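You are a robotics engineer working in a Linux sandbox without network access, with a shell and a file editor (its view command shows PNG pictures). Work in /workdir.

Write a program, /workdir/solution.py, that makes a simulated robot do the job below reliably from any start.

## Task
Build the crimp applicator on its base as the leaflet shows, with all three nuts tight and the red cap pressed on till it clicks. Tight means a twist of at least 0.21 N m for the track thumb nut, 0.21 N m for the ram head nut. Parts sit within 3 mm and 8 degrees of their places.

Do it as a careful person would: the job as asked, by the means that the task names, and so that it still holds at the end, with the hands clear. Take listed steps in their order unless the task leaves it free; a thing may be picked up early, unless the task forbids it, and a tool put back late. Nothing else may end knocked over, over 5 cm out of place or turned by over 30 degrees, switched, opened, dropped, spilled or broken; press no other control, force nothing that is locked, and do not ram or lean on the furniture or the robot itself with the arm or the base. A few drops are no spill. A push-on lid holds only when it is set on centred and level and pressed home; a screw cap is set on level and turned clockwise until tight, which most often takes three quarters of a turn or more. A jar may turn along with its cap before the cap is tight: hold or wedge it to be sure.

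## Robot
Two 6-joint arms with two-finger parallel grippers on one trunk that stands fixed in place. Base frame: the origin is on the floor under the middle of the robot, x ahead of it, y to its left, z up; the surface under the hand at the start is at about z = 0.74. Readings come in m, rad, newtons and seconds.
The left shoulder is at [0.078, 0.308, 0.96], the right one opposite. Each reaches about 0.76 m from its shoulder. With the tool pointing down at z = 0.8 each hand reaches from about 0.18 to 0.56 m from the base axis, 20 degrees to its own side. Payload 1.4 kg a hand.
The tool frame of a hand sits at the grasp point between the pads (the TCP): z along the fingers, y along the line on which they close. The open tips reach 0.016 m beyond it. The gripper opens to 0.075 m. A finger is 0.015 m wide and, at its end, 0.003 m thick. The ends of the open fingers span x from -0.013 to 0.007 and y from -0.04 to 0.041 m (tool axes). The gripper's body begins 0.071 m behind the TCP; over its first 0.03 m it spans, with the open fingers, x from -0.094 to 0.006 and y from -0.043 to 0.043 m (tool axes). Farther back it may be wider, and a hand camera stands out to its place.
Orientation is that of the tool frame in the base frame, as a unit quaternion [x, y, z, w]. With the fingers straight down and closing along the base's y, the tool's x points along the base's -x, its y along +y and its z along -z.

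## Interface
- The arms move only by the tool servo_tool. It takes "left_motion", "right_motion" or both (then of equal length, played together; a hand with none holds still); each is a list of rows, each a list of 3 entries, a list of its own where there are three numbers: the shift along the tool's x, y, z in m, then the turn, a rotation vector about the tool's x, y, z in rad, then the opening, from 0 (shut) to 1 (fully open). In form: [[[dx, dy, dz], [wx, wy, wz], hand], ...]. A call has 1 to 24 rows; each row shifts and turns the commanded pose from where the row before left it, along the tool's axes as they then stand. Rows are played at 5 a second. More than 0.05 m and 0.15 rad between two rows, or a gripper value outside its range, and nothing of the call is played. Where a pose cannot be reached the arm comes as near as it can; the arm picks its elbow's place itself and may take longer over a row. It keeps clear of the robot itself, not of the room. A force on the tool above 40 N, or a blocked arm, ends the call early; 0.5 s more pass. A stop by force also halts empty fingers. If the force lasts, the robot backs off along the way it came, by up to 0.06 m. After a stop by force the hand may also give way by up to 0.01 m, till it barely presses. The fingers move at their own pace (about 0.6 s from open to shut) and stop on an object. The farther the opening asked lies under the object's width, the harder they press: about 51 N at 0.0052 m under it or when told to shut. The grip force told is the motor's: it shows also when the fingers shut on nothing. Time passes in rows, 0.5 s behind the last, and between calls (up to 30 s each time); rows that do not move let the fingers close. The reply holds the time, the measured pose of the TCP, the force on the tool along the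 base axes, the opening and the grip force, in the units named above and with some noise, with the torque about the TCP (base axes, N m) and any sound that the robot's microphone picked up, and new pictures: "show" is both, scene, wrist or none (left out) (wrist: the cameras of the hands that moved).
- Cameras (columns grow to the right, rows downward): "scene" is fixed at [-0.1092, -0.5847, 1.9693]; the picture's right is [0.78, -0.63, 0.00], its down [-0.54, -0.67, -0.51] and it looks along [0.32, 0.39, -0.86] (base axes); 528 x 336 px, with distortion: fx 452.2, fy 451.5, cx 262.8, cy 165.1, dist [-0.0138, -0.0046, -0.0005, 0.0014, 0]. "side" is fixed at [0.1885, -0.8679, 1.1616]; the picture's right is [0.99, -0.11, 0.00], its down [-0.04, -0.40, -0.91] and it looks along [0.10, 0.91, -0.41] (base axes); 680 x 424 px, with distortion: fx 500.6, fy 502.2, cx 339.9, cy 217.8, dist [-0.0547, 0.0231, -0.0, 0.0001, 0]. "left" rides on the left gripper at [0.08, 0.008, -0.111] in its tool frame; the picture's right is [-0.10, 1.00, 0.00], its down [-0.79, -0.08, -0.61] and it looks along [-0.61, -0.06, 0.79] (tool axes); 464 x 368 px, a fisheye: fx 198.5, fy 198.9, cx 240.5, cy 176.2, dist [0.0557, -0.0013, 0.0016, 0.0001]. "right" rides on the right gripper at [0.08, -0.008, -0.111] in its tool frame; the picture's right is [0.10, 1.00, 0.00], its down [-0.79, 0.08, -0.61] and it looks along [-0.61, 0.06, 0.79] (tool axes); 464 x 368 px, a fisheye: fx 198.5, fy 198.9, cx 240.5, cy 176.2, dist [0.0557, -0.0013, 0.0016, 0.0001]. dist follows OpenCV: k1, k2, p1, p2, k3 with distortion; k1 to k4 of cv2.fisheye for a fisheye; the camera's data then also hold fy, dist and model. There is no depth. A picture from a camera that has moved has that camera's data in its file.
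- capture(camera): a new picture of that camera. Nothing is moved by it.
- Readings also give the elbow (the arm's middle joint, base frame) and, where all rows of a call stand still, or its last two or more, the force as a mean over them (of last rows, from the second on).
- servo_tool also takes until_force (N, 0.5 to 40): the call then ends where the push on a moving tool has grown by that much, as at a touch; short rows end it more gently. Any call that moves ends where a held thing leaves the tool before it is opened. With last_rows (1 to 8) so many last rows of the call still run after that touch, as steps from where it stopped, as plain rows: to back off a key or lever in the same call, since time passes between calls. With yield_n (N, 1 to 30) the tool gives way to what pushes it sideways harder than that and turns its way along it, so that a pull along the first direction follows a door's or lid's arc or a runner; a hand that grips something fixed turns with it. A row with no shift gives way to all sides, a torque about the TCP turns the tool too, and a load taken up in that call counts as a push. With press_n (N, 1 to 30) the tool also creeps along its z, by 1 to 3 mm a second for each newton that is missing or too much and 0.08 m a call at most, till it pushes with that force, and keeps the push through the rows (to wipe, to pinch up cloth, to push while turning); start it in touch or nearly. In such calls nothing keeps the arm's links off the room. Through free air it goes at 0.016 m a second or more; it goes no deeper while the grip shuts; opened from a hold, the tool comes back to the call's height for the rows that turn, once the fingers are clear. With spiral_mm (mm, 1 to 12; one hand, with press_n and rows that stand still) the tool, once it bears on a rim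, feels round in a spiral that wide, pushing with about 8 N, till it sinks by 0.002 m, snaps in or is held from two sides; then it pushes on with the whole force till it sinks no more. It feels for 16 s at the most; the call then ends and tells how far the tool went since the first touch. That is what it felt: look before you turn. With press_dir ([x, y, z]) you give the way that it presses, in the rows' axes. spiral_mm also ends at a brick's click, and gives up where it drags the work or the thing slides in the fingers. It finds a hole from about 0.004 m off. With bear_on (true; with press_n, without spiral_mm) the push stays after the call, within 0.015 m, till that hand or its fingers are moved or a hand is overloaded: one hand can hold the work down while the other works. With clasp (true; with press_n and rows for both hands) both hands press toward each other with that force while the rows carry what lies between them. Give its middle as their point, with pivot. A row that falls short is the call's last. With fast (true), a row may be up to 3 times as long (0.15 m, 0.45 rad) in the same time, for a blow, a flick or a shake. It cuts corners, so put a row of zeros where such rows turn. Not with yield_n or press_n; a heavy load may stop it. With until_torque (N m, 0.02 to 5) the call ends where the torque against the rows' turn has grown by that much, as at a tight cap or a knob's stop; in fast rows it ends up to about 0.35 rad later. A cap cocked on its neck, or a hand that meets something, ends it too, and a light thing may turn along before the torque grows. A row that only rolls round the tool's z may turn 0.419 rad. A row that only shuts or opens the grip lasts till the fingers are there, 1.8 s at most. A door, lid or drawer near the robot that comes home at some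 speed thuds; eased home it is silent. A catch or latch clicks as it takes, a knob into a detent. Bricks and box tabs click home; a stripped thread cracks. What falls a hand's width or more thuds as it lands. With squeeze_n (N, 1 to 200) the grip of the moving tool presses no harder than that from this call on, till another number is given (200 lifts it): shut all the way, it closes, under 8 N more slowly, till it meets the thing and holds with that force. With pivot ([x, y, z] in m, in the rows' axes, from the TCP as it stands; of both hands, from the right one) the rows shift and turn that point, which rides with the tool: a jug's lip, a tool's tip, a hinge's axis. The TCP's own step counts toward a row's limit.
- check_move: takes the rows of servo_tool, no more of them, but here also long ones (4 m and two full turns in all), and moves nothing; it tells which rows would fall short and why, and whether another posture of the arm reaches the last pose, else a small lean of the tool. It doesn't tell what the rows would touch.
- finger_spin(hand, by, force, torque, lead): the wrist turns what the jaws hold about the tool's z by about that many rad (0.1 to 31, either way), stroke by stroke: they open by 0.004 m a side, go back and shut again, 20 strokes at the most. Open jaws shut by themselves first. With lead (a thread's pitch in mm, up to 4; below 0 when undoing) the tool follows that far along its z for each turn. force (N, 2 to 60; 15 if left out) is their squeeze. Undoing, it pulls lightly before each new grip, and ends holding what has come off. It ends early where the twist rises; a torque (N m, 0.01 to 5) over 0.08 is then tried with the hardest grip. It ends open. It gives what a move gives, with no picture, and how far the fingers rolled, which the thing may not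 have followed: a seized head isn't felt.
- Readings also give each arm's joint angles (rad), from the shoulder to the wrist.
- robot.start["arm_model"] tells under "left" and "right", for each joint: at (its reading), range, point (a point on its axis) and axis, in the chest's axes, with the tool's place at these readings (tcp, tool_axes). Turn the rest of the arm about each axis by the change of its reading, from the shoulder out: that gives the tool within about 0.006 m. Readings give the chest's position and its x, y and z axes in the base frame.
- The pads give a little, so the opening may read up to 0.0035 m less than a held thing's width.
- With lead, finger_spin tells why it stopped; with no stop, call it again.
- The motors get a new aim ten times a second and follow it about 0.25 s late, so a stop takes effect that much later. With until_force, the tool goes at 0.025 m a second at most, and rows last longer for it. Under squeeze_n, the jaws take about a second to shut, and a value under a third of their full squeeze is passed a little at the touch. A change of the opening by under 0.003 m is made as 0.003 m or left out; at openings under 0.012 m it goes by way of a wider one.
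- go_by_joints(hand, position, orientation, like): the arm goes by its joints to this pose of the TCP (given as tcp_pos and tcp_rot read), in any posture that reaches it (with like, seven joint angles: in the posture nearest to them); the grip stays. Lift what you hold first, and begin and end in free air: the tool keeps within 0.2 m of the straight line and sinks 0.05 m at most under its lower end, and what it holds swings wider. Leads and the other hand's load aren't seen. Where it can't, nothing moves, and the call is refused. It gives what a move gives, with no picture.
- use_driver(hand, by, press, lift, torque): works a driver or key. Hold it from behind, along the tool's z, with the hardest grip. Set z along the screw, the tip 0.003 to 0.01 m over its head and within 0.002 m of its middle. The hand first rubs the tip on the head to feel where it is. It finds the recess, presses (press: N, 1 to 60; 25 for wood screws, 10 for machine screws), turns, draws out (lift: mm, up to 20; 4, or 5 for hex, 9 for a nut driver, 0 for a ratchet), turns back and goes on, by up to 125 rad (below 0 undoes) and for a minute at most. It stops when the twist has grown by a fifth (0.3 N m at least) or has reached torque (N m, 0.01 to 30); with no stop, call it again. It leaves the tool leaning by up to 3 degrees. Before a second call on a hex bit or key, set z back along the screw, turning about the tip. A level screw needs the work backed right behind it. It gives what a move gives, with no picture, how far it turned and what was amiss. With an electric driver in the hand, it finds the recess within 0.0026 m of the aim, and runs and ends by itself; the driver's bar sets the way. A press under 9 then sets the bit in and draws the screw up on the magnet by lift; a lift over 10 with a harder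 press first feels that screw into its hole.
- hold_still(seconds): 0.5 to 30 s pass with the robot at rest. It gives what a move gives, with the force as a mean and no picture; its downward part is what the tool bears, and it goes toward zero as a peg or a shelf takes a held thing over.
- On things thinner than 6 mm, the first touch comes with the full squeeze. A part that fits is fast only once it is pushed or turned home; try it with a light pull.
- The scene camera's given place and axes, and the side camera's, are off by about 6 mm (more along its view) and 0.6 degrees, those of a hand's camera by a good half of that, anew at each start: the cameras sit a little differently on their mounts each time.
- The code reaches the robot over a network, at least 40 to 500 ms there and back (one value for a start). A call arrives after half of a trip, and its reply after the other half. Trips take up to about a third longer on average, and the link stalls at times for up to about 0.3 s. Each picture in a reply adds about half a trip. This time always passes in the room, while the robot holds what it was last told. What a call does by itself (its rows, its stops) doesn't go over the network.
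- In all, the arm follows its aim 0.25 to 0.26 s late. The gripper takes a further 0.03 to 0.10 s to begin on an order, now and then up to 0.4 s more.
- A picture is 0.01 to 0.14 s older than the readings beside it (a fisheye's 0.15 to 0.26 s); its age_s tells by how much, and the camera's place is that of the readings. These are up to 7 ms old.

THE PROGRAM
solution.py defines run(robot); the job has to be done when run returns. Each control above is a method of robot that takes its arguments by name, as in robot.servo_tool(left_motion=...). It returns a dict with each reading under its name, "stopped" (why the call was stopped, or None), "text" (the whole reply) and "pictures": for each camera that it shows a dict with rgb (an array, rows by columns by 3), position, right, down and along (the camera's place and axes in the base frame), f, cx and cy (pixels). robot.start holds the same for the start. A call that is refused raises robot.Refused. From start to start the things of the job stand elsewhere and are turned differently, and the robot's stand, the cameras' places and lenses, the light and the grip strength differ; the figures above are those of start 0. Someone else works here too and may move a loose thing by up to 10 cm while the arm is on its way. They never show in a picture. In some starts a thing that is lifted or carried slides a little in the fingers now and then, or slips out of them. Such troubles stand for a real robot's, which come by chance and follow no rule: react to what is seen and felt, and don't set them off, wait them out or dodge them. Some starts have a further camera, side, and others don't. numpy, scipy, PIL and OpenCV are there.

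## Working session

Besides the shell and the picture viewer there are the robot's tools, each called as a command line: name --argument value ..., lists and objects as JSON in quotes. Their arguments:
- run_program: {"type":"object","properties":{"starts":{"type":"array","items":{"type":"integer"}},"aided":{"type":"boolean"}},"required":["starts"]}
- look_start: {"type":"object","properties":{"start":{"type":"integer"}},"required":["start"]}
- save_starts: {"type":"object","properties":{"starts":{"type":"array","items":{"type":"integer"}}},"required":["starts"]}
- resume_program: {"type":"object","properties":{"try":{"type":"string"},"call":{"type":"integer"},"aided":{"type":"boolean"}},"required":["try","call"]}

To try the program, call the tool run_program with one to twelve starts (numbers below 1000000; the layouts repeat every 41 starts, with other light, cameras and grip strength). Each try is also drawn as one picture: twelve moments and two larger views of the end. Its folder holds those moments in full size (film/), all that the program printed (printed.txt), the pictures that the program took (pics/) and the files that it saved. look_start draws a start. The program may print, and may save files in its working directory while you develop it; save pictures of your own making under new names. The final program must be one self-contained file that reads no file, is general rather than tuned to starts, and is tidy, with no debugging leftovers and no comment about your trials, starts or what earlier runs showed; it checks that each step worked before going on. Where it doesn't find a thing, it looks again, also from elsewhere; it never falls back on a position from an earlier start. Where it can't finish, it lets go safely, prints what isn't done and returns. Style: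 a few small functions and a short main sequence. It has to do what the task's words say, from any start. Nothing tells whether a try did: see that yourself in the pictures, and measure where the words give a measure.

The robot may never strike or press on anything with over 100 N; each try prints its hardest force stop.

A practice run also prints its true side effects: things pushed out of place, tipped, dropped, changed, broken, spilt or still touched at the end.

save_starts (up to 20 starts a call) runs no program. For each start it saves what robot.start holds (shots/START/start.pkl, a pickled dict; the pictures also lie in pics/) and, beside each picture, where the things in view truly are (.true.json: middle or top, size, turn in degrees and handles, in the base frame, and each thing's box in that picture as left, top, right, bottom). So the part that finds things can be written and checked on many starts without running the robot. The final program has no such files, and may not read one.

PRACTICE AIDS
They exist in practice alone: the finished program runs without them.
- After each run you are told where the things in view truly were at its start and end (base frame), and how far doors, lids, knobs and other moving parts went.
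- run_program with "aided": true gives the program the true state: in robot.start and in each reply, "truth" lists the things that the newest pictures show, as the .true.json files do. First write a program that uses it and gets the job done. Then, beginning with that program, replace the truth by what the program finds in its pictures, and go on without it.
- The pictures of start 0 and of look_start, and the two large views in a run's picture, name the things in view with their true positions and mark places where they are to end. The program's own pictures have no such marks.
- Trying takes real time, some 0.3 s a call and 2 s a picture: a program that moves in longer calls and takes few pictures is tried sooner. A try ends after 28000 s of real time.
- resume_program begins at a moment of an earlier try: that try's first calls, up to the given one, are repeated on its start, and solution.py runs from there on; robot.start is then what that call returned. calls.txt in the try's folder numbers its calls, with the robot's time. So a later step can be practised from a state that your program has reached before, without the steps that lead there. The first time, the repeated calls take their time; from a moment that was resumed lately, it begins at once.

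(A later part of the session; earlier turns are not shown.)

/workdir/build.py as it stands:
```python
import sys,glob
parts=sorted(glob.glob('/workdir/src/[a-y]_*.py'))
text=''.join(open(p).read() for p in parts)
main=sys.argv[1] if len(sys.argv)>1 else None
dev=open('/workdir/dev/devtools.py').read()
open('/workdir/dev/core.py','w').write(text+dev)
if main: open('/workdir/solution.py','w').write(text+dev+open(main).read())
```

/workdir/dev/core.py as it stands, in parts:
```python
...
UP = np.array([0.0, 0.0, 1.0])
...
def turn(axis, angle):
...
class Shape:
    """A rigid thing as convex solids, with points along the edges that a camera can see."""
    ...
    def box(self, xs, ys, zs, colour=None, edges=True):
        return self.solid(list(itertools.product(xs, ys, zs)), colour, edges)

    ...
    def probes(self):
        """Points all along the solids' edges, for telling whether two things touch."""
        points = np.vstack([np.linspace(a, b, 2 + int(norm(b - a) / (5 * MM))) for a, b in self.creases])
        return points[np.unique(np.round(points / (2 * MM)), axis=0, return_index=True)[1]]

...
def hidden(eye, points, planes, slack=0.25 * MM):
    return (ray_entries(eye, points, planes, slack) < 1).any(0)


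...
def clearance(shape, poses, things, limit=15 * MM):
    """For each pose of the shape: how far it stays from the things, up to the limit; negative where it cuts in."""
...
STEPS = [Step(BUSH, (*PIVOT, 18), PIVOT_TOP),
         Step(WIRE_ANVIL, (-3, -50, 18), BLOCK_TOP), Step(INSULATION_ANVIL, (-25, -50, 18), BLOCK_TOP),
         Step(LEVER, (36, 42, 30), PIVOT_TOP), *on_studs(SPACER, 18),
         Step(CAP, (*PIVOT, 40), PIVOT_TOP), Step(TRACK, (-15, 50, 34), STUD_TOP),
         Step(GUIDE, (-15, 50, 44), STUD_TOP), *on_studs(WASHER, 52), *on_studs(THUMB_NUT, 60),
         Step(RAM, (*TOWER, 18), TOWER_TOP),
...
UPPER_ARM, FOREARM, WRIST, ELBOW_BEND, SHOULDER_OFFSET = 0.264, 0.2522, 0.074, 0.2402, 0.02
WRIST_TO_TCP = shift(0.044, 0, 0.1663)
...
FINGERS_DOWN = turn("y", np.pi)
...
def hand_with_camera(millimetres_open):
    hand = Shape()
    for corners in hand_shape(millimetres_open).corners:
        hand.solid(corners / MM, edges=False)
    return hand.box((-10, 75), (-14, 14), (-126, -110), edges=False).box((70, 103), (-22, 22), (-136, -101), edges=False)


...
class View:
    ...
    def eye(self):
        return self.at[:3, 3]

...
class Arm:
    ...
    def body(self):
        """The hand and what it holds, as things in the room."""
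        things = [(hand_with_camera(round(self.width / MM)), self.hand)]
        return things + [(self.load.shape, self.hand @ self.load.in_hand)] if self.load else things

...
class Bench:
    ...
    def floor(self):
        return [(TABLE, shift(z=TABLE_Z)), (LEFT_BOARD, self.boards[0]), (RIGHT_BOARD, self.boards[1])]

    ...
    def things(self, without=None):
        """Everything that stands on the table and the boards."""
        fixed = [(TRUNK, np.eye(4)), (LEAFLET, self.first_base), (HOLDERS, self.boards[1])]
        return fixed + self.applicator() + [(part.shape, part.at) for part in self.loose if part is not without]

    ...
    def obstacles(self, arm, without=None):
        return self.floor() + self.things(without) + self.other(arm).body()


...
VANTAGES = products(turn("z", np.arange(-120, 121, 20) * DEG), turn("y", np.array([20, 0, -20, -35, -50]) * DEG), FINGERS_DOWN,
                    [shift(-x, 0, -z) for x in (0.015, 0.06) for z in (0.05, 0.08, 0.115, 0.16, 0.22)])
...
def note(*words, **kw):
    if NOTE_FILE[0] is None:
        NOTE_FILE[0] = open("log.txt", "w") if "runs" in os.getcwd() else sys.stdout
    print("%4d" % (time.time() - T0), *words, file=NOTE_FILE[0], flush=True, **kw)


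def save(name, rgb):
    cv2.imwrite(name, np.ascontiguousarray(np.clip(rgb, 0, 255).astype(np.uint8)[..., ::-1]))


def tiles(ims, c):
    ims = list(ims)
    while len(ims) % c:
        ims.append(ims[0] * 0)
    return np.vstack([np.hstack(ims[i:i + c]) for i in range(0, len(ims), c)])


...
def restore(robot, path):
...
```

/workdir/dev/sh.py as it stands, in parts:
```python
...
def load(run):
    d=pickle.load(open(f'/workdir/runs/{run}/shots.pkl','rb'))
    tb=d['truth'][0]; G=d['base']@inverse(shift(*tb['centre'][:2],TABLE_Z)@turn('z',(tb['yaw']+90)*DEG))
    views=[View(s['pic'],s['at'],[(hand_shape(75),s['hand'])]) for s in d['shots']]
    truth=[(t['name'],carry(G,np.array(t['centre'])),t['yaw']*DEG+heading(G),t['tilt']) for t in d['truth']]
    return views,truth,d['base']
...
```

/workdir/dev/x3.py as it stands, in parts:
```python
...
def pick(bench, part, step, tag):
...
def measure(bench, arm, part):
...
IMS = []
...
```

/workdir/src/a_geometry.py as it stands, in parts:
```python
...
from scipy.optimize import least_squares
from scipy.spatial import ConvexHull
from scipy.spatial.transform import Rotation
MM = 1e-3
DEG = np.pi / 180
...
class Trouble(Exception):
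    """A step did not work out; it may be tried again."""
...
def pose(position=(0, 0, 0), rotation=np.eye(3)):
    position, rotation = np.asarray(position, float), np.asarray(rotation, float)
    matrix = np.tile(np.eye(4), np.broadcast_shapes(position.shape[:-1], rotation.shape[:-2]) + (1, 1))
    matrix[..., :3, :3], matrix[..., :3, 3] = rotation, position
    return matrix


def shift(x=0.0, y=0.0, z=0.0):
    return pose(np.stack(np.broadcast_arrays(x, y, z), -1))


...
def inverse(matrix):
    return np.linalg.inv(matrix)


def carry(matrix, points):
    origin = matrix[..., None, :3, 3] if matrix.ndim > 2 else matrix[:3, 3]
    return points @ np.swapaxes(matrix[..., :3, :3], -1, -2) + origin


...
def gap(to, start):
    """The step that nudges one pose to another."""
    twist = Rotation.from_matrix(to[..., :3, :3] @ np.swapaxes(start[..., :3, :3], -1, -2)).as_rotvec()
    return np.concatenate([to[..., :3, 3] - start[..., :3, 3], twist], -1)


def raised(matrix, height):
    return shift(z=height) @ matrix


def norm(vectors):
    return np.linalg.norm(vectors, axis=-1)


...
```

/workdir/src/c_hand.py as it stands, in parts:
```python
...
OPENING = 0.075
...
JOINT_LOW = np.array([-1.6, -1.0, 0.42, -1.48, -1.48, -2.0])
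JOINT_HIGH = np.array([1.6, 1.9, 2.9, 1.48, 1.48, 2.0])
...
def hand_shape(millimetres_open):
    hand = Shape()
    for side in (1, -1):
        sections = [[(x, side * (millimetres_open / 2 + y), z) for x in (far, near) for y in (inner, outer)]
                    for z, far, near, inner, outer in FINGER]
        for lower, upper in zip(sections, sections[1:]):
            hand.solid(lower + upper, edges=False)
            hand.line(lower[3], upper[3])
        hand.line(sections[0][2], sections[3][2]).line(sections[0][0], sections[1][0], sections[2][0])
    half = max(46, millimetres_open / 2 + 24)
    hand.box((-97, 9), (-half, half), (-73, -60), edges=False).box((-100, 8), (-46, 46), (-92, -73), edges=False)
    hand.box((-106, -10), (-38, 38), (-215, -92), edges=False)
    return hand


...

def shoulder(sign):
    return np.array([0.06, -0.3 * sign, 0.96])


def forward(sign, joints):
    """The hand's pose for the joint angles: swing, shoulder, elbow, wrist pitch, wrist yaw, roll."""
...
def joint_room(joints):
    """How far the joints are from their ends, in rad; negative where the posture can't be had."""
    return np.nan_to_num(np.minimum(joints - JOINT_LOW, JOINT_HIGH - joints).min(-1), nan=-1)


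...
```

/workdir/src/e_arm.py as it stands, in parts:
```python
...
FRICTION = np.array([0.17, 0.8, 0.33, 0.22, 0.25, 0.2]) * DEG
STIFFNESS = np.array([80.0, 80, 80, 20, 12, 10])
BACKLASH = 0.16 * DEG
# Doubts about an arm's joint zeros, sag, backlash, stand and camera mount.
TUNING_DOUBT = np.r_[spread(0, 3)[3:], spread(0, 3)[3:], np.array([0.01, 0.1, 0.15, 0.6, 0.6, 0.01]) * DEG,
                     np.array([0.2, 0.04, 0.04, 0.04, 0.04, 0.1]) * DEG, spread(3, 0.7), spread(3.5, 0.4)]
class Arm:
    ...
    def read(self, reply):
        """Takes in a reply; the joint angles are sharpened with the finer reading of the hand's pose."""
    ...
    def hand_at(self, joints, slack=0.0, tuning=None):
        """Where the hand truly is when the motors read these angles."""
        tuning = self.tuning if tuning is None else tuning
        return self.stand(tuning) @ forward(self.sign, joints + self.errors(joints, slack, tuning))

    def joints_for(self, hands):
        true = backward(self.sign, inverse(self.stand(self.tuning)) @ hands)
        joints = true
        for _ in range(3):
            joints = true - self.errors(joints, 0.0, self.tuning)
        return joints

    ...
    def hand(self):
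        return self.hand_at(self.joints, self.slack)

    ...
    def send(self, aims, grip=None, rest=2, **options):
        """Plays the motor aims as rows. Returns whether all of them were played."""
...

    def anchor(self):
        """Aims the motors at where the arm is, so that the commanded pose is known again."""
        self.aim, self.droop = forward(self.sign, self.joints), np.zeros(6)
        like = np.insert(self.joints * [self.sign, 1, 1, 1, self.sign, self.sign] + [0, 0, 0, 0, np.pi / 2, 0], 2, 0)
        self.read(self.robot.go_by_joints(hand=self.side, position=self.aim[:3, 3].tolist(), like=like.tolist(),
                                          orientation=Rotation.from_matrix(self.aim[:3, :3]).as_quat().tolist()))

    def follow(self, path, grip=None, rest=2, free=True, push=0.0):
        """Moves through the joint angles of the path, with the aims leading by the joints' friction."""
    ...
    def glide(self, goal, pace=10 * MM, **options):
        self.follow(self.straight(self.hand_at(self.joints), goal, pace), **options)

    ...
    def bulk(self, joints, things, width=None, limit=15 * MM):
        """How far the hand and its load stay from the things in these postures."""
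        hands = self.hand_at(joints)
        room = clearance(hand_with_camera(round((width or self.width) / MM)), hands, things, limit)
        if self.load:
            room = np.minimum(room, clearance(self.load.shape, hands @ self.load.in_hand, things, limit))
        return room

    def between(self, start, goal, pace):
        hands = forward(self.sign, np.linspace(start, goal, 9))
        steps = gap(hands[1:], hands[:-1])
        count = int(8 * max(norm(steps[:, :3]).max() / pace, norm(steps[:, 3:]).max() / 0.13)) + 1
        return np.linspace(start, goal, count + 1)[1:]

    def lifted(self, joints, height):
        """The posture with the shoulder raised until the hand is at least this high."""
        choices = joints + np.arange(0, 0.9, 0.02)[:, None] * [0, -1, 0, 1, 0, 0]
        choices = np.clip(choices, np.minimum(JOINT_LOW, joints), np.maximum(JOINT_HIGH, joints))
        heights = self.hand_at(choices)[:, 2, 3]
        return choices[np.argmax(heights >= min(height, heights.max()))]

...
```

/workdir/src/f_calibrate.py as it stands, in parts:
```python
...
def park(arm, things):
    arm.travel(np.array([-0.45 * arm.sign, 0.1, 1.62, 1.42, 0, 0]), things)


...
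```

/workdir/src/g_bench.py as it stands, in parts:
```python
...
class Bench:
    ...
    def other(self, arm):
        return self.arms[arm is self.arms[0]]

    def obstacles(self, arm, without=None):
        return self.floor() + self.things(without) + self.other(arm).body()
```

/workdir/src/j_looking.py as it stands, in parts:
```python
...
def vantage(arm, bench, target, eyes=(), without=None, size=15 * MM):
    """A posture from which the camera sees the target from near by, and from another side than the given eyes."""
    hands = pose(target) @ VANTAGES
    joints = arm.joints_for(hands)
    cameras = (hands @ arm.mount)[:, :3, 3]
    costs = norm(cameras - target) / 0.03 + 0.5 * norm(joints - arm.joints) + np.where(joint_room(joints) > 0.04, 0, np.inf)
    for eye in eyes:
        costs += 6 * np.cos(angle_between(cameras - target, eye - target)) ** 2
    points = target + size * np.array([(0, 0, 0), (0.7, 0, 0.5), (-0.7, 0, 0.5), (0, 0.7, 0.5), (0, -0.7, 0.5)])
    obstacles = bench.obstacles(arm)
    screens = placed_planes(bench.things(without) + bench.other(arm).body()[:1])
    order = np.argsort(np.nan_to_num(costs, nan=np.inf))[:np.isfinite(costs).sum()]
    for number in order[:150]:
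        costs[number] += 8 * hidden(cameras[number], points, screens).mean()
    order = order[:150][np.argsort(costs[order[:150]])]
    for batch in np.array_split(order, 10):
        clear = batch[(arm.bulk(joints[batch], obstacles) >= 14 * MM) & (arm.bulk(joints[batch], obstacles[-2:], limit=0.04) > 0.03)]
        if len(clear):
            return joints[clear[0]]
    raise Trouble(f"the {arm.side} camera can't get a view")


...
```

```bash
cd /workdir/dev; python - <<'E'
import pickle,numpy as np
np.set_printoptions(precision=2,suppress=True,linewidth=200)
d=pickle.load(open('/workdir/runs/018_start37/d.pkl','rb'))
for k in ('10mm 3','25mm 5','25 ease','dither1','joint ramp','joint step'): print(k); print(d[k].T)
E
head -30 /workdir/runs/018_start37/calls.txt | tail -8;  tail -12 /workdir/runs/018_start37/calls.txt
```

```text
10mm 3
[[-0.06  0.07 -0.39  0.1   0.05 -0.05 -0.22  0.02 -0.08  0.12]
 [-0.3  -0.46 -0.9   0.29  0.19 -0.74 -0.9  -0.95 -0.56  0.5 ]
 [ 0.22  0.09  0.23  0.33  0.06 -0.06  0.39 -0.05  0.22 -0.24]
 [-0.   -0.02 -0.3  -0.35 -0.09 -0.12 -0.45 -0.11 -0.22 -0.02]
 [ 0.09  0.11  0.01  0.14  0.17  0.14  0.04  0.08  0.06  0.13]
 [ 0.1   0.23 -0.33  0.22  0.25  0.06 -0.2   0.14  0.03  0.2 ]
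 [-0.68  0.74 -0.06 -0.34 -0.19  1.59  0.5   2.29  0.46  0.62]
 [-0.38  0.05 -3.98  0.88  0.24 -1.9  -2.66 -1.32 -1.24  0.56]
 [ 1.42  3.2   5.99 -3.69 -1.77  5.95  5.31  7.68  3.44 -2.95]]
25mm 5
[[ 0.   -0.22 -0.26  0.1  -0.15  0.06 -0.32 -0.03 -0.14 -0.17]
 [ 0.47 -0.05 -0.85  0.02 -0.83  0.21 -0.42 -0.88 -0.24 -0.95]
 [-0.13 -0.02  0.03  0.1   0.24  0.25  0.45  0.41  0.75  0.74]
 [-0.07 -0.03 -0.03 -0.1  -0.18 -0.14 -0.53 -0.3  -0.48 -0.51]
 [ 0.16  0.09 -0.02  0.12  0.08  0.12  0.02  0.13  0.08  0.08]
 [ 0.12 -0.25 -0.37  0.16 -0.08  0.1  -0.23  0.1  -0.07 -0.1 ]
 [-0.12 -0.83  0.25  0.2   0.3  -0.81 -0.62  0.61 -1.79 -0.48]
 [-0.28 -2.11 -2.81  0.58 -1.9   0.7  -2.87 -1.06 -0.58 -1.7 ]
 [-3.19  0.44  6.52 -0.62  5.47 -2.7   1.31  5.07 -1.38  4.25]]
25 ease
[[-0.23  0.04  0.05  0.01  0.08  0.17  0.18 -0.02  0.05  0.08]
 [-0.54 -0.65 -0.97  0.19 -0.86 -0.19 -0.17 -1.08 -1.14 -0.62]
 [ 1.17  0.62  0.68  0.41  0.77  1.02  0.82  1.13  1.06  1.3 ]
 [-0.7  -0.35 -0.41 -0.4  -0.32 -0.56 -0.61 -0.8  -0.67 -0.88]
 [ 0.04  0.1   0.12  0.11  0.13  0.14  0.13  0.1   0.1   0.04]
 [-0.27  0.14  0.15  0.09  0.26  0.34  0.19  0.02  0.12  0.02]
 [-2.75 -0.2   0.39 -0.71 -0.36 -1.36 -0.48 -0.28  0.03 -1.06]
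 [-0.97  0.2  -0.11  0.24  0.7   2.22  1.65 -0.42  0.17  1.15]
 [-0.86  2.36  4.66 -3.25  3.42 -2.84 -2.2   3.57  4.37 -0.73]]
dither1
[[ 0.1   0.18  0.25  0.1   0.28  0.25  0.3   0.14  0.21  0.15]
 [-0.16 -0.02  0.1  -0.13  0.06  0.19  0.03  0.05  0.22 -0.23]
 [ 1.03  1.07  0.9   0.74  0.96  0.73  1.12  1.3   0.91  1.36]
 [-0.88 -0.73 -0.96 -0.46 -0.72 -0.46 -0.95 -0.96 -0.7  -0.98]
 [ 0.02  0.15  0.13 -0.07  0.02  0.02  0.06  0.05 -0.05  0.11]
 [ 0.1   0.29  0.46  0.2   0.5   0.24  0.22  0.21  0.14  0.26]
 [-0.57 -1.35  0.39 -0.68 -0.34 -0.75 -0.43 -1.66 -0.97 -1.29]
 [ 1.27  2.23  2.05  1.73  3.16  2.9   2.99  2.25  2.77  1.97]
 [-3.16 -4.4  -4.68 -2.1  -4.56 -4.59 -5.01 -5.96 -5.62 -4.05]]
joint ramp
[[ 0.08  0.1   0.05  0.08  0.09  0.07  0.08  0.23  0.12  0.02]
 [-0.06 -0.11  0.15 -0.21 -0.15  0.21 -0.37  0.07 -0.56 -0.22]
 [ 1.01  0.97  0.46  0.88  1.27  0.89  1.55  1.15  1.68  1.59]
 [-0.51 -0.57 -0.2  -0.7  -1.02 -0.43 -1.06 -0.57 -1.22 -1.02]
 [ 0.1   0.08  0.08  0.02  0.07  0.12  0.14  0.16  0.19 -0.05]
 [-0.03  0.27  0.06  0.11  0.07  0.06  0.    0.19  0.2  -0.06]
 [-2.36 -1.48 -1.41 -0.52 -1.33 -2.56 -2.08 -2.37 -1.61 -2.67]
 [ 1.67  1.68  1.07  1.02  1.45  1.7   1.54  3.02  1.59  1.89]
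 [-3.83 -3.28 -3.09 -2.16 -4.29 -5.44 -3.75 -5.39 -2.85 -5.03]]
joint step
[[ 0.17  0.12  0.    0.1   0.02 -0.06  0.1   0.12  0.16  0.01]
 [-0.79 -0.6  -0.71 -0.82 -0.45 -0.42 -0.23 -0.79 -0.68 -0.37]
 [ 2.62  2.32  1.93  2.2   1.33  1.83  1.62  1.55  1.66  1.19]
 [-1.8  -1.72 -1.23 -1.34 -0.87 -1.14 -1.1  -1.02 -1.15 -0.84]
 [ 0.06  0.14 -0.02  0.11  0.11 -0.01  0.14  0.11  0.06  0.14]
 [ 0.07  0.01 -0.04  0.35  0.29 -0.15  0.2   0.31  0.04  0.15]
 [-2.62 -2.66 -2.84 -2.91 -1.61 -3.29 -2.54 -1.1  -1.35 -1.53]
 [ 2.96  2.11  1.6   2.47  0.94  1.21  2.01  1.66  2.02  0.61]
 [-4.99 -5.24 -2.72 -3.01 -2.21 -4.51 -5.13 -0.49 -1.81 -2.21]]
23 40.8 s servo_tool
24 41.1 s capture
25 44.8 s servo_tool
26 48.5 s servo_tool
27 48.8 s capture
28 51.6 s servo_tool
29 51.8 s capture
30 54.3 s servo_tool
129 370.6 s servo_tool
130 374.2 s servo_tool
131 376.2 s servo_tool
132 378.2 s servo_tool
133 380.3 s servo_tool
134 382.3 s servo_tool
135 384.3 s servo_tool
136 386.4 s servo_tool
137 388.6 s servo_tool
138 390.6 s servo_tool
139 392.6 s servo_tool
140 394.6 s servo_tool
```

```bash
cd /workdir; python - <<'E'
s=open('src/e_arm.py').read()
i=s.index('    def lifted(self')
s=s[:i]+'''    def exits(self, joints):
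        """Postures over this one: straight up if that is in reach, else by raising the shoulder."""
        heights = np.array([0.03, 0.06, 0.1, 0.14, 0.2])
        over = self.joints_for(raised(self.hand_at(joints), heights))
        lifted = np.clip(joints + heights[:, None] / 0.45 * [0, -1, 0, 1, 0, 0], JOINT_LOW, JOINT_HIGH)
        return np.where(joint_room(over)[:, None] > 0.02, over, lifted)

    def route(self, goal, things, width):
        """The shortest chain of postures that leads clear of the things."""
        hubs = [PARKED + [swing * self.sign, 0, 0, 0, 0, 0] for swing in (-0.5, 0, 0.45)]
        stops = np.array([self.joints, goal, *self.exits(self.joints), *self.exits(goal), *hubs])
        places = self.hand_at(stops)[:, :3, 3]
        lengths = norm(places[:, None] - places) + 0.05 * norm(stops[:, None] - stops) + 0.01
        end_rooms, clear = self.bulk(stops[:2], things, width) - 1.5 * MM, set()
        while True:
            before, chain = dijkstra(lengths, indices=1, return_predecessors=True)[1], [0]
            if before[0] < 0:
                raise Trouble(f"the {self.side} arm finds no clear way")
            while chain[-1] != 1:
                chain.append(before[chain[-1]])
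            for a, b in sorted(set(zip(chain, chain[1:])) - clear):
                leg = self.between(stops[a], stops[b], 12 * MM)
                from_ends = norm(self.hand_at(leg)[:, None, :3, 3] - places[:2])
                needed = np.minimum(14 * MM, (end_rooms + 0.15 * np.maximum(from_ends - 0.03, 0)).min(1))
                if (self.bulk(leg, things, width) < needed).any():
                    lengths[a, b] = lengths[b, a] = np.inf
                    break
                clear.add((a, b))
            else:
                return stops[chain]

    def travel(self, goal, things, width=None):
        """Goes to the posture by a way that stays clear of the things."""
        if joint_room(goal) < -0.02:
            raise Trouble(f"the {self.side} arm can't reach there")
        stops, path = self.route(goal, things, max(self.width, width or 0)), []
        for a, b in zip(stops, stops[1:]):
            path += [*self.between(a, b, 0.03), b]
        self.follow(path, None if width is None else width / OPENING, rest=1)
'''
s=s.replace('''BACKLASH = 0.16 * DEG
''','''BACKLASH = 0.16 * DEG
PARKED = np.array([0, 0.1, 1.62, 1.42, 0, 0])
''')
s=s.replace('''    def anchor(self):
        """Aims the motors at where the arm is, so that the commanded pose is known again."""
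        self.aim, self.droop = forward(self.sign, self.joints), np.zeros(6)
''','''    def anchor(self, aim=None):
        """Aims the motors at a pose near by, or at where the arm is, so that the commanded pose is known again."""
        self.aim = forward(self.sign, self.joints + self.droop) if aim is None else aim
''')
open('src/e_arm.py','w').write(s)
s=open('src/a_geometry.py').read()
s=s.replace('from scipy.spatial import ConvexHull','from scipy.sparse.csgraph import dijkstra\nfrom scipy.spatial import ConvexHull')
open('src/a_geometry.py','w').write(s)
s=open('src/f_calibrate.py').read()
s=s.replace('''    arm.travel(np.array([-0.45 * arm.sign, 0.1, 1.62, 1.42, 0, 0]), things)''','''    goal = PARKED + [-0.45 * arm.sign, 0, 0, 0, 0, 0]
    if norm(arm.joints - goal) > 0.1:
        arm.travel(goal, things)''')
open('src/f_calibrate.py','w').write(s)
s=open('src/c_hand.py').read()
s=s.replace("(-215, -92)","(-270, -92)")
open('src/c_hand.py','w').write(s)
E
sed -n '/^def seeds/,/^IMS = /p' dev/x3.py > dev/common3.py
cat > dev/x5.py <<'E'


def run(robot):
    bench = restore(robot, "/workdir/runs/016_start37/cp_3.pkl")
    robot = bench.arms[0].robot
    step = STEPS[4]
    part = [p for p in bench.loose if p.kind is step.kind][0]
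    arm, m = pick(bench, part, step, 4)
    spin = part.kind.alike[m]
    def hand_for(base, height):
        return base @ shift(z=(height - step.place[2]) * MM) @ step.seat @ spin @ inverse(part.in_hand)
    arm.travel(arm.joints_for(hand_for(bench.base, step.entry + 22)), bench.obstacles(arm))
    arm.glide(hand_for(bench.base, step.entry + 10), pace=5 * MM)
    base = measure(bench, arm, part)
    point = (part.in_hand @ inverse(spin))[:3, 3]
    rng = np.random.default_rng(0)
    note("joints", arm.joints)
    for anchored in (True, False):
        errs = []
        for n in range(8):
            goal = pose(rng.normal(0, 2 * MM, 3)) @ hand_for(base, step.entry + 20)
            q = arm.joints_for(goal)
            if anchored:
                arm.anchor(forward(arm.sign, q))
            amps = np.linspace(2.5, 0.6, 12) * (-1.0) ** np.arange(12)
            arm.send(np.vstack([q + amps[:, None] * FRICTION, q]), rest=1)
            arm.read(arm.reply)
            errs.append(np.r_[(arm.joints - q) / DEG, gap(arm.hand_at(arm.joints), goal)[:3] / MM])
        errs = np.array(errs)
        note(anchored, "\n", errs.T, "\nmean", errs.mean(0), "sd", errs.std(0))
    for n, off in enumerate((0, 1.5, 1.5, 2.5, 2.5, 3.5, 3.5)):
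        a = rng.uniform(0, 6.28)
        arm.anchor()
        arm.glide(hand_for(base, step.entry + 12))
        arm.glide(shift(off * MM * np.cos(a), off * MM * np.sin(a)) @ hand_for(base, step.entry + 3), pace=3 * MM)
        miss = carry(arm.hand, point) - carry(hand_for(base, step.entry), point)
        t0, s0 = time.time(), arm.reply["time_s"]
        r = robot.servo_tool(**{arm.side + "_motion": [[[0, 0, 0], [0, 0, 0], 0]] * 3}, press_n=5, spiral_mm=4, press_dir=(-arm.hand[2, :3]).tolist())
        arm.read(r)
        miss2 = carry(arm.hand, point) - carry(hand_for(base, step.entry), point)
        note("spiral from", miss / MM, "to", miss2 / MM, "real %.1f sim %.1f" % (time.time() - t0, r["time_s"] - s0), r["stopped"], r[arm.side + "_wrist_force"], [l for l in r["text"].split("\n") if not l.startswith(("left", "right", "chest", "time"))])
        arm.anchor()
        arm.glide(raised(arm.hand, (step.entry + 12) * MM - (step.entry * MM + miss2[2])), pace=6 * MM, free=False)
    measure(bench, arm, part)
    save("sheet.png", tiles(IMS, 6))
E
cat dev/common3.py dev/x5.py > /tmp/m.py; python build.py /tmp/m.py
```

```text
(no output)
```

resume_program --try "016_start37" --call 111 --aided true

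```text
start 37: the program crashed; ended at 245 s after 17 calls; force stops 0; side effects: ap spacer0 is still touched; picture: runs/019_start37/film.png
truly, at the start (base frame, m): applicator base middle [0.485, 0.02, 0.778], turned -90.0 degrees; track spacer middle [0.335, 0.26, 0.756], turned -90.0 degrees; drag washer middle [0.397, 0.243, 0.752], turned 79.0 degrees; track spacer middle [0.291, 0.175, 0.752], turned -166.0 degrees; drag washer middle [0.359, 0.185, 0.752], turned -70.0 degrees; feed track middle [0.292, 0.355, 0.751], turned 90.0 degrees; strip guide middle [0.41, 0.355, 0.752], turned -90.0 degrees; pivot bush middle [0.532, 0.205, 0.754], turned 174.0 degrees; feed lever middle [0.504, 0.34, 0.753], turned 4.0 degrees; applicator ram middle [0.486, -0.175, 0.8], turned -90.0 degrees; wire anvil middle [0.321, -0.177, 0.761], turned -50.0 degrees; wire crimper middle [0.527, -0.265, 0.779], turned -90.0 degrees; insulation anvil middle [0.282, -0.282, 0.753], turned 137.0 degrees; insulation crimper middle [0.527, -0.335, 0.779], turned -90.0 degrees; wire dial middle [0.384, -0.122, 0.751], turned -105.0 degrees; insulation dial middle [0.408, -0.19, 0.753], turned 18.0 degrees
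truly, at the end (base frame, m): applicator base middle [0.485, 0.02, 0.778], turned -90.0 degrees; track spacer middle [0.472, 0.103, 0.829], turned 0.0 degrees; drag washer middle [0.397, 0.243, 0.752], turned 79.0 degrees; track spacer middle [0.291, 0.175, 0.752], turned -166.0 degrees; drag washer middle [0.359, 0.185, 0.752], turned -70.0 degrees; feed track middle [0.292, 0.355, 0.751], turned 90.0 degrees; strip guide middle [0.41, 0.355, 0.752], turned -90.0 degrees; pivot bush middle [0.521, 0.09, 0.764], turned 166.0 degrees; feed lever middle [0.521, 0.062, 0.775], turned -90.0 degrees; applicator ram middle [0.486, -0.175, 0.8], turned -90.0 degrees; wire anvil middle [0.321, -0.177, 0.761], turned -50.0 degrees; wire crimper middle [0.527, -0.265, 0.779], turned -90.0 degrees; insulation anvil middle [0.282, -0.282, 0.753], turned 137.0 degrees; insulation crimper middle [0.527, -0.335, 0.779], turned -90.0 degrees; wire dial middle [0.384, -0.122, 0.751], turned -105.0 degrees; insulation dial middle [0.408, -0.19, 0.753], turned 18.0 degrees
Traceback (most recent call last):
  File "solution.py", line 1373, in run
    base = measure(bench, arm, part)
  File "solution.py", line 1310, in measure
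    side = look_at(helper, bench, centre, [own.eye])
  File "solution.py", line 1132, in look_at
    arm.travel(vantage(arm, bench, target, eyes, without, size), bench.obstacles(arm))
    ~~~~~~~~~~^^^^^^^^^^^^^^^^^^^^^^^^^^^^^^^^^^^^^^^^^^^^^^^^^^^^^^^^^^^^^^^^^^^^^^^^
  File "solution.py", line 824, in travel
    self.follow(path, None if width is None else width / OPENING, rest=1)
    ~~~~~~~~~~~^^^^^^^^^^^^^^^^^^^^^^^^^^^^^^^^^^^^^^^^^^^^^^^^^^^^^^^^^^
  File "solution.py", line 749, in follow
    raise Trouble(f"the {self.side} arm was stopped")
<run_path>.Trouble: the right arm was stopped
```

```bash
cd /workdir; cat $(ls -d runs/* | tail -1)/log.txt
```

```text
  56 track spacer left cost 1.033593187232856 pinch 0 depth 1 tilt 0.0
  65   fit 0.5058518481086547 154 [-1.39  0.78 -0.65  1.49 -1.45 -0.01]
  66   pre [ 3.7  -0.15  2.97 -0.06 -0.72 -0.07]
  66   at [-1.73  0.73 -0.7   0.16  0.61  0.01] width 29.6
  67   shut [-1.46  0.41 -0.71 -0.04  0.54 -0.  ] width 18.7 19.8 56.6
  68   held fit 0.5404344779349093 48 [-1.74  0.34 -2.25 -0.55 -1.73 -0.01] [-1.61  0.56 -0.7  -0.32 -0.44 -0.01]
  77 stopped: None ['right hand out of reach, approached as far as the arm can: row 19 (row 19: the arm would meet the other arm; short by 0.029 m and 0.105 rad)']
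```

```bash
cd /workdir; cat > dev/x6.py <<'E'


def run(robot):
    bench = restore(robot, "/workdir/runs/016_start37/cp_start.pkl")
    robot = bench.arms[0].robot
    L, R = bench.arms
    rng = np.random.default_rng(0)
    data = []
    for yaw, tilt, x, y in ((-0.9, -0.15, -0.015, 0.02), (0.3, -0.5, 0.0, -0.03), (-1.57, -0.3, -0.015, 0.05)):
        centre = bench.base @ shift(x, y, 0.10) @ turn("z", yaw) @ turn("y", tilt) @ FINGERS_DOWN
        L.travel(L.joints_for(centre), bench.obstacles(L), 0.02)
        hands = pose(centre[:3, 3]) @ VANTAGES
        joints = R.joints_for(hands)
        joints = joints[joint_room(joints) > 0.04]
        joints = joints[R.bulk(joints, bench.floor() + bench.things()) > 0.01]
        rng.shuffle(joints)
        for q in joints[:70]:
            path = R.between(R.joints, q, 0.03)
            path = path[np.unique(np.linspace(0, len(path) - 1, 24).round().astype(int))]
            poses = np.concatenate([R.aim[None], forward(R.sign, path)])
            steps = gap(inverse(poses[:-1]) @ poses[1:], np.eye(4))
            r = robot.check_move(right_motion=[[s[:3].tolist(), s[3:].tolist(), 1] for s in steps])
            data.append((L.joints.copy(), path, r["text"]))
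        note(r)
    pickle.dump(data, open("d.pkl", "wb"))
E
python build.py dev/x6.py
```

```text
(no output)
```

resume_program --try "016_start37" --call 49 --aided true

```text
start 37: the program ran to its end; ended at 160 s after 213 calls; force stops 0; side effects: none; picture: runs/020_start37/film.png
truly, at the start (base frame, m): applicator base middle [0.485, 0.02, 0.778], turned -90.0 degrees; track spacer middle [0.335, 0.26, 0.756], turned -90.0 degrees; drag washer middle [0.397, 0.243, 0.752], turned 79.0 degrees; track spacer middle [0.291, 0.175, 0.752], turned -166.0 degrees; drag washer middle [0.359, 0.185, 0.752], turned -70.0 degrees; feed track middle [0.292, 0.355, 0.751], turned 90.0 degrees; strip guide middle [0.41, 0.355, 0.752], turned -90.0 degrees; pivot bush middle [0.532, 0.205, 0.754], turned 174.0 degrees; feed lever middle [0.504, 0.34, 0.753], turned 4.0 degrees; applicator ram middle [0.486, -0.175, 0.8], turned -90.0 degrees; wire anvil middle [0.321, -0.177, 0.761], turned -50.0 degrees; wire crimper middle [0.527, -0.265, 0.779], turned -90.0 degrees; insulation anvil middle [0.282, -0.282, 0.753], turned 137.0 degrees; insulation crimper middle [0.527, -0.335, 0.779], turned -90.0 degrees; wire dial middle [0.384, -0.122, 0.751], turned -105.0 degrees; insulation dial middle [0.408, -0.19, 0.753], turned 18.0 degrees
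truly, at the end (base frame, m): applicator base middle [0.485, 0.02, 0.778], turned -90.0 degrees; track spacer middle [0.335, 0.26, 0.756], turned -90.0 degrees; drag washer middle [0.397, 0.243, 0.752], turned 79.0 degrees; track spacer middle [0.291, 0.175, 0.752], turned -166.0 degrees; drag washer middle [0.359, 0.185, 0.752], turned -70.0 degrees; feed track middle [0.292, 0.355, 0.751], turned 90.0 degrees; strip guide middle [0.41, 0.355, 0.752], turned -90.0 degrees; pivot bush middle [0.532, 0.205, 0.754], turned 174.0 degrees; feed lever middle [0.504, 0.34, 0.753], turned 4.0 degrees; applicator ram middle [0.486, -0.175, 0.8], turned -90.0 degrees; wire anvil middle [0.321, -0.177, 0.761], turned -50.0 degrees; wire crimper middle [0.527, -0.265, 0.779], turned -90.0 degrees; insulation anvil middle [0.282, -0.282, 0.753], turned 137.0 degrees; insulation crimper middle [0.527, -0.335, 0.779], turned -90.0 degrees; wire dial middle [0.384, -0.122, 0.751], turned -105.0 degrees; insulation dial middle [0.408, -0.19, 0.753], turned 18.0 degrees
```

```bash
cd /workdir; D=$(ls -d runs/* | tail -1); cut -c1-600 $D/log.txt; python - <<E
import pickle
d=pickle.load(open('$D/d.pkl','rb'))
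for x in d[:12]: print(len(x[1]),x[2][:300])
E
```

```text
  16 {'stopped': None, 'text': 'right hand would fall short: row 17, 18 (row 17: the arm would meet the other arm; short by 0.014 m and 0.052 rad; no clear posture reaches the last pose from here)', 'right hand would fall short': 'row 17, 18 (row 17: the arm would meet the other arm; short by 0.014 m and 0.052 rad; no clear posture reaches the last pose from here)', 'truth': [{'name': 'applicator base', 'centre': [0.485, 0.02, 0.778], 'size': [0.21, 0.12, 0.076], 'yaw': -90.0, 'tilt': 0, 'foot_top_z': [0.74, 0.816]}, {'name': 'track spacer', 'centre': [0.335, 0.26, 0.756], 'size': [0.02, 0.019
  31 {'stopped': None, 'text': 'right hand would fall short: row 14, 15, 16, 17, 18, 19 (row 14: the arm would meet the other arm; short by 0.022 m and 0.087 rad; no clear posture reaches the last pose from here)', 'right hand would fall short': 'row 14, 15, 16, 17, 18, 19 (row 14: the arm would meet the other arm; short by 0.022 m and 0.087 rad; no clear posture reaches the last pose from here)', 'truth': [{'name': 'applicator base', 'centre': [0.485, 0.02, 0.778], 'size': [0.21, 0.12, 0.076], 'yaw': -90.0, 'tilt': 0, 'foot_top_z': [0.74, 0.816]}, {'name': 'track spacer', 'centre': [0.335, 0.
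  46 {'stopped': None, 'text': 'right hand would fall short: row 19, 20, 21, 22, 23, 24 (row 19: the arm would meet the other arm; short by 0.003 m and 0.0 rad; no clear posture reaches the last pose from here; it does with the tool turned by [0.314, -0.367, 0.209] rad about the base axes)', 'right hand would fall short': 'row 19, 20, 21, 22, 23, 24 (row 19: the arm would meet the other arm; short by 0.003 m and 0.0 rad; no clear posture reaches the last pose from here; it does with the tool turned by [0.314, -0.367, 0.209] rad about the base axes)', 'truth': [{'name': 'applicator base', 'cent
21 right hand would fall short: row 17, 18, 19, 20, 21 (row 17: the arm would meet the other arm; short by 0.022 m and 0.052 rad; no clear posture reaches the last pose from here)
22 right hand would fall short: row 17, 18, 19, 20, 21, 22 (row 17: the arm would meet the other arm; short by 0.018 m and 0.052 rad; no clear posture reaches the last pose from here)
20 right hand would fall short: row 16, 17, 18, 19, 20 (row 16: the arm would meet the other arm; short by 0.022 m and 0.052 rad; no clear posture reaches the last pose from here)
19 right hand would fall short: row 17, 18, 19 (row 17: the arm would meet the other arm; short by 0.016 m and 0.07 rad; no clear posture reaches the last pose from here)
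20 right hand would fall short: row 16, 17, 18, 19, 20 (row 16: the arm would meet the other arm; short by 0.025 m and 0.07 rad; no clear posture reaches the last pose from here)
19 right hand would fall short: row 18, 19 (row 18: the arm would meet the other arm; short by 0.027 m and 0.122 rad; no clear posture reaches the last pose from here; it does with the tool turned by [0.436, -0.14, -0.244] rad about the base axes)
19 right hand would fall short: row 18, 19 (row 18: the arm would meet the other arm; short by 0.022 m and 0.087 rad; no clear posture reaches the last pose from here)
22 right hand would fall short: row 17, 18, 19, 20, 21, 22 (row 17: the arm would meet the other arm; short by 0.017 m and 0.035 rad; no clear posture reaches the last pose from here; it does with the tool turned by [0.209, -0.489, 0.0] rad about the base axes)
17 every row is in reach
17 right hand would fall short: row 17 (row 17: the arm would meet the other arm; short by 0.006 m and 0.017 rad; no clear posture reaches the last pose from here; it does with the tool turned by [-0.052, -0.14, -0.209] rad about the base axes)
21 right hand would fall short: row 17, 18, 19, 20, 21 (row 17: the arm would meet the other arm; short by 0.027 m and 0.052 rad; no clear posture reaches the last pose from here; it does with the tool turned by [0.209, -0.489, 0.0] rad about the base axes)
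19 every row is in reach
```

```bash
cd /workdir/dev; cat > t7.py <<'E'
from core import *
import re
d=pickle.load(open('/workdir/runs/020_start37/d.pkl','rb'))
def skel(sign,q):
    H=forward(sign,q); W=(H@inverse(WRIST_TO_TCP))[:3,3]
    r=np.array([np.cos(q[0]),np.sin(q[0]),0]); S=shoulder(sign)+0.02*r
    E=S+UPPER_ARM*(np.sin(q[1])*r+np.cos(q[1])*UP); a=q[1]+q[2]-ELBOW_BEND; P=E+FOREARM*(np.sin(a)*r+np.cos(a)*UP)
    return H,np.vstack([np.linspace(E,P,12),np.linspace(P,W,5),np.linspace(W,carry(H,np.array([-0.044,0,-0.075])),6)]),carry(H,np.array([0.087,0,-0.118])),np.linspace(carry(H,np.array([-0.044,0,-0.075])),H[:3,3],5)
ok=[];bad=[]
hs=hand_with_camera(75); hl=hand_with_camera(20)
for ql,path,text in d:
    m=re.search(r'\(row (\d+): the arm would meet',text)
    HL,SL,CL,FL=skel(-1,ql)
    def feats(q):
        H,S,C,F=skel(1,q); dd=lambda a,b:norm(np.atleast_2d(a)[:,None]-np.atleast_2d(b)).min()
        A=carry(H,hs.probes[::3]);B=carry(HL,hl.probes[::3])
        return np.array([dd(A,B),dd(S,SL),min(dd(C,SL),dd(CL,S)),dd(C,CL),min(dd(F,SL),dd(FL,S)),dd(F,FL),min(dd(C,FL),dd(CL,F))])*1e3
    if m: k=int(m.group(1))-1; bad.append(np.r_[feats(path[k]),feats(path[k-1])[0]])
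    elif 'every' in text: ok.append(feats(path[-1]))
ok=np.array(ok);bad=np.array(bad); print(len(ok),len(bad))
print('ok'); print(ok[np.argsort(ok[:,0])[:12]].round())
print('bad'); print(bad[np.argsort(-bad[:,0])[:20]].round())
E
python t7.py
```

```text
30 180
ok
[[  1. 103. 197. 332.  51.  51. 186.]
 [  1.  82. 181. 282.  41.  41. 147.]
 [  2.  99. 210. 281.  67. 110. 154.]
 [  3. 119. 229. 328.  85.  95. 188.]
 [  4. 111. 208. 308.  66.  68. 170.]
 [  4. 107. 221. 252.  81. 154. 166.]
 [  5. 112. 175. 196.  85. 114. 113.]
 [  6. 127. 230. 213.  84. 171. 151.]
 [  9. 123. 237. 288.  97. 152. 189.]
 [ 12. 156.  76. 240.  93. 116. 147.]
 [ 13. 113. 204. 285.  78.  80. 155.]
 [ 14. 114. 233. 325.  93. 154. 192.]]
bad
[[ 54. 155. 211. 201. 155. 170. 178.  79.]
 [ 52. 156. 217. 192. 155. 164. 186.  79.]
 [ 51. 160. 221. 219. 156. 161. 183.  76.]
 [ 49. 156. 228. 290. 156. 180. 195.  69.]
 [ 47. 160. 229. 244. 159. 177. 190.  71.]
 [ 46. 148. 211. 231. 147. 163. 170.  67.]
 [ 45. 152. 201. 173. 150. 171. 181.  68.]
 [ 45. 155. 232. 282. 151. 166. 185.  62.]
 [ 45. 152. 182. 200. 147. 163. 179.  64.]
 [ 43. 153. 154. 181. 146. 160. 177.  64.]
 [ 42. 150. 214. 217. 145. 170. 166.  64.]
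 [ 41. 144. 187. 157. 144. 159. 184.  63.]
 [ 41. 147. 143. 161. 143. 151. 173.  61.]
 [ 41. 150. 207. 222. 147. 165. 181.  66.]
 [ 40. 134. 206. 266. 134. 143. 168.  53.]
 [ 39. 157. 232. 257. 153. 165. 186.  61.]
 [ 39. 136. 212. 235. 122. 130. 163.  52.]
 [ 38. 140. 211. 231. 129. 133. 167.  54.]
 [ 36. 137. 191. 227. 132. 131. 158.  58.]
 [ 35. 129. 204. 244. 128. 139. 162.  55.]]
```

```bash
cd /workdir; python - <<'E'
s=open('src/c_hand.py').read()
s=s.replace("(-270, -92)","(-215, -92)")
s=s.replace('''def shoulder(sign):''','''# The room round a hand that the other arm keeps out of.
HAND_ZONE = (Shape().box((-156, 58), (-96, 96), (-300, -20), edges=False).box((58, 140), (-60, 60), (-175, -65), edges=False)
             .box((-65, 35), (-65, 65), (-20, 45), edges=False))


def shoulder(sign):''')
open('src/c_hand.py','w').write(s)
s=open('src/g_bench.py').read()
s=s.replace("self.other(arm).body()","[(HAND_ZONE, self.other(arm).hand)]")
open('src/g_bench.py','w').write(s)
s=open('src/j_looking.py').read()
s=s.replace('''    for number in order[:150]:
        costs[number] += 8 * hidden(cameras[number], points, screens).mean()
    order = order[:150][np.argsort(costs[order[:150]])]
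    for batch in np.array_split(order, 10):
        clear = batch[(arm.bulk(joints[batch], obstacles) >= 14 * MM) & (arm.bulk(joints[batch], obstacles[-2:], limit=0.04) > 0.03)]
        if len(clear):
            return joints[clear[0]]
''','''    order = order[arm.bulk(joints[order], obstacles[:1] + obstacles[-1:]) >= 15 * MM][:100]
    for number in order:
        costs[number] += 8 * hidden(cameras[number], points, screens).mean()
    order = order[np.argsort(costs[order])]
    for first in range(0, len(order), 10):
        batch = order[first:first + 10]
        clear = batch[arm.bulk(joints[batch], obstacles) >= 15 * MM]
        if len(clear):
            return joints[clear[0]]
''')
open('src/j_looking.py','w').write(s)
E
cat dev/common3.py dev/x5.py > /tmp/m.py; python build.py /tmp/m.py
```

```text
(no output)
```

resume_program --try "016_start37" --call 111 --aided true

```text
start 37: the program crashed; ended at 245 s after 17 calls; force stops 0; side effects: ap spacer0 is still touched; picture: runs/021_start37/film.png
truly, at the start (base frame, m): applicator base middle [0.485, 0.02, 0.778], turned -90.0 degrees; track spacer middle [0.335, 0.26, 0.756], turned -90.0 degrees; drag washer middle [0.397, 0.243, 0.752], turned 79.0 degrees; track spacer middle [0.291, 0.175, 0.752], turned -166.0 degrees; drag washer middle [0.359, 0.185, 0.752], turned -70.0 degrees; feed track middle [0.292, 0.355, 0.751], turned 90.0 degrees; strip guide middle [0.41, 0.355, 0.752], turned -90.0 degrees; pivot bush middle [0.532, 0.205, 0.754], turned 174.0 degrees; feed lever middle [0.504, 0.34, 0.753], turned 4.0 degrees; applicator ram middle [0.486, -0.175, 0.8], turned -90.0 degrees; wire anvil middle [0.321, -0.177, 0.761], turned -50.0 degrees; wire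 crimper middle [0.527, -0.265, 0.779], turned -90.0 degrees; insulation anvil middle [0.282, -0.282, 0.753], turned 137.0 degrees; insulation crimper middle [0.527, -0.335, 0.779], turned -90.0 degrees; wire dial middle [0.384, -0.122, 0.751], turned -105.0 degrees; insulation dial middle [0.408, -0.19, 0.753], turned 18.0 degrees
truly, at the end (base frame, m): applicator base middle [0.485, 0.02, 0.778], turned -90.0 degrees; track spacer middle [0.472, 0.101, 0.829], turned -1.0 degrees; drag washer middle [0.397, 0.243, 0.752], turned 79.0 degrees; track spacer middle [0.291, 0.175, 0.752], turned -166.0 degrees; drag washer middle [0.359, 0.185, 0.752], turned -70.0 degrees; feed track middle [0.292, 0.355, 0.751], turned 90.0 degrees; strip guide middle [0.41, 0.355, 0.752], turned -90.0 degrees; pivot bush middle [0.521, 0.09, 0.764], turned 166.0 degrees; feed lever middle [0.521, 0.062, 0.775], turned -90.0 degrees; applicator ram middle [0.486, -0.175, 0.8], turned -90.0 degrees; wire anvil middle [0.321, -0.177, 0.761], turned -50.0 degrees; wire crimper middle [0.527, -0.265, 0.779], turned -90.0 degrees; insulation anvil middle [0.282, -0.282, 0.753], turned 137.0 degrees; insulation crimper middle [0.527, -0.335, 0.779], turned -90.0 degrees; wire dial middle [0.384, -0.122, 0.751], turned -105.0 degrees; insulation dial middle [0.408, -0.19, 0.753], turned 18.0 degrees
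Traceback (most recent call last):
  File "solution.py", line 1380, in run
    base = measure(bench, arm, part)
  File "solution.py", line 1317, in measure
    side = look_at(helper, bench, centre, [own.eye])
  File "solution.py", line 1139, in look_at
    arm.travel(vantage(arm, bench, target, eyes, without, size), bench.obstacles(arm))
    ~~~~~~~~~~^^^^^^^^^^^^^^^^^^^^^^^^^^^^^^^^^^^^^^^^^^^^^^^^^^^^^^^^^^^^^^^^^^^^^^^^
  File "solution.py", line 829, in travel
    self.follow(path, None if width is None else width / OPENING, rest=1)
    ~~~~~~~~~~~^^^^^^^^^^^^^^^^^^^^^^^^^^^^^^^^^^^^^^^^^^^^^^^^^^^^^^^^^^
  File "solution.py", line 754, in follow
    raise Trouble(f"the {self.side} arm was stopped")
<run_path>.Trouble: the right arm was stopped
```

```bash
cd /workdir; cut -c1-700 $(ls -d runs/* | tail -1)/log.txt
```

```text
   4 track spacer left cost 1.033593187232856 pinch 0 depth 1 tilt 0.0
  14   fit 0.5083263049137338 153 [-1.33  0.68 -0.56  1.1  -1.18  0.  ]
  14   pre [ 1.9   0.44  2.25 -0.15 -0.47 -0.14]
  15   at [ 0.43 -0.08  0.1  -0.12 -0.05  0.28] width 29.6
  16   shut [ 0.35  0.04  0.1  -0.17 -0.02  0.26] width 18.7 19.8 56.1
  17   held fit 0.6155427880293827 46 [ 0.15  0.   -1.2  -0.04 -0.98  0.27] [ 0.31 -0.17  0.09 -0.13  0.1   0.27]
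  26 stopped: None ['right hand out of reach, approached as far as the arm can: row 23 (row 23: the arm would meet the other arm; short by 0.013 m and 0.0 rad)']
```

```bash
cd /workdir/dev; cat >> t7.py <<'E'
print('zone')
bz=[];oz=[]
for ql,path,text in d:
    m=re.search(r'\(row (\d+): the arm would meet',text)
    z=clearance(hs,forward(1,path),[(HAND_ZONE,forward(-1,ql))],0.1)*1e3
    if m: bz.append(z[int(m.group(1))-1])
    elif 'every' in text: oz.append(z[-1])
print(np.sort(bz)[::-1][:10],np.sort(oz))
import json,glob
f=sorted(glob.glob('/workdir/runs/021_start37/pics/*left.json'))[-1]; print(f,open(f).read()[:400])
E
python t7.py | sed -n '/zone/,$p'; tail -3 /workdir/runs/021_start37/calls.txt; ls /workdir/runs/021_start37/film
```

```text
zone
[ -7.08  -7.51 -11.78 -13.27 -14.69 -17.47 -17.76 -18.35 -23.59 -24.61] [-78.27 -69.49 -67.64 -66.79 -65.78 -58.87 -54.9  -52.75 -51.43 -46.71 -46.47 -44.13 -42.21 -40.22 -36.4  -32.41 -30.11 -29.14 -24.64 -24.5  -21.92 -20.68 -18.23 -17.4  -15.76 -14.58 -11.65  -7.18   5.58  15.47]
/workdir/runs/021_start37/pics/159_left.json {"position": [0.4275, 0.0291, 0.9439], "right": [-0.8108, 0.5835, 0.0461], "down": [0.4713, 0.6042, 0.6425], "along": [0.347, 0.5427, -0.765], "f": 198.5, "cx": 240.5, "cy": 176.2, "fy": 198.9, "dist": [0.0557, -0.0013, 0.0016, 0.0001], "model": "fisheye", "age_s": 0.228}
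126 238.2 s capture
127 244.2 s servo_tool
128 245.2 s go_by_joints
00_199s.png
01_199s.png
02_211s.png
03_211s.png
04_211s.png
05_223s.png
06_223s.png
07_236s.png
08_236s.png
09_236s.png
10_245s.png
11_245s.png
```

```bash
cd /workdir; python -c "
import cv2,numpy as np
a=[cv2.imread('runs/021_start37/film/'+f) for f in ('08_236s.png','11_245s.png')]
cv2.imwrite('v/a.png',np.hstack(a)); print(a[0].shape)"
```

```text
(400, 640, 3)
```

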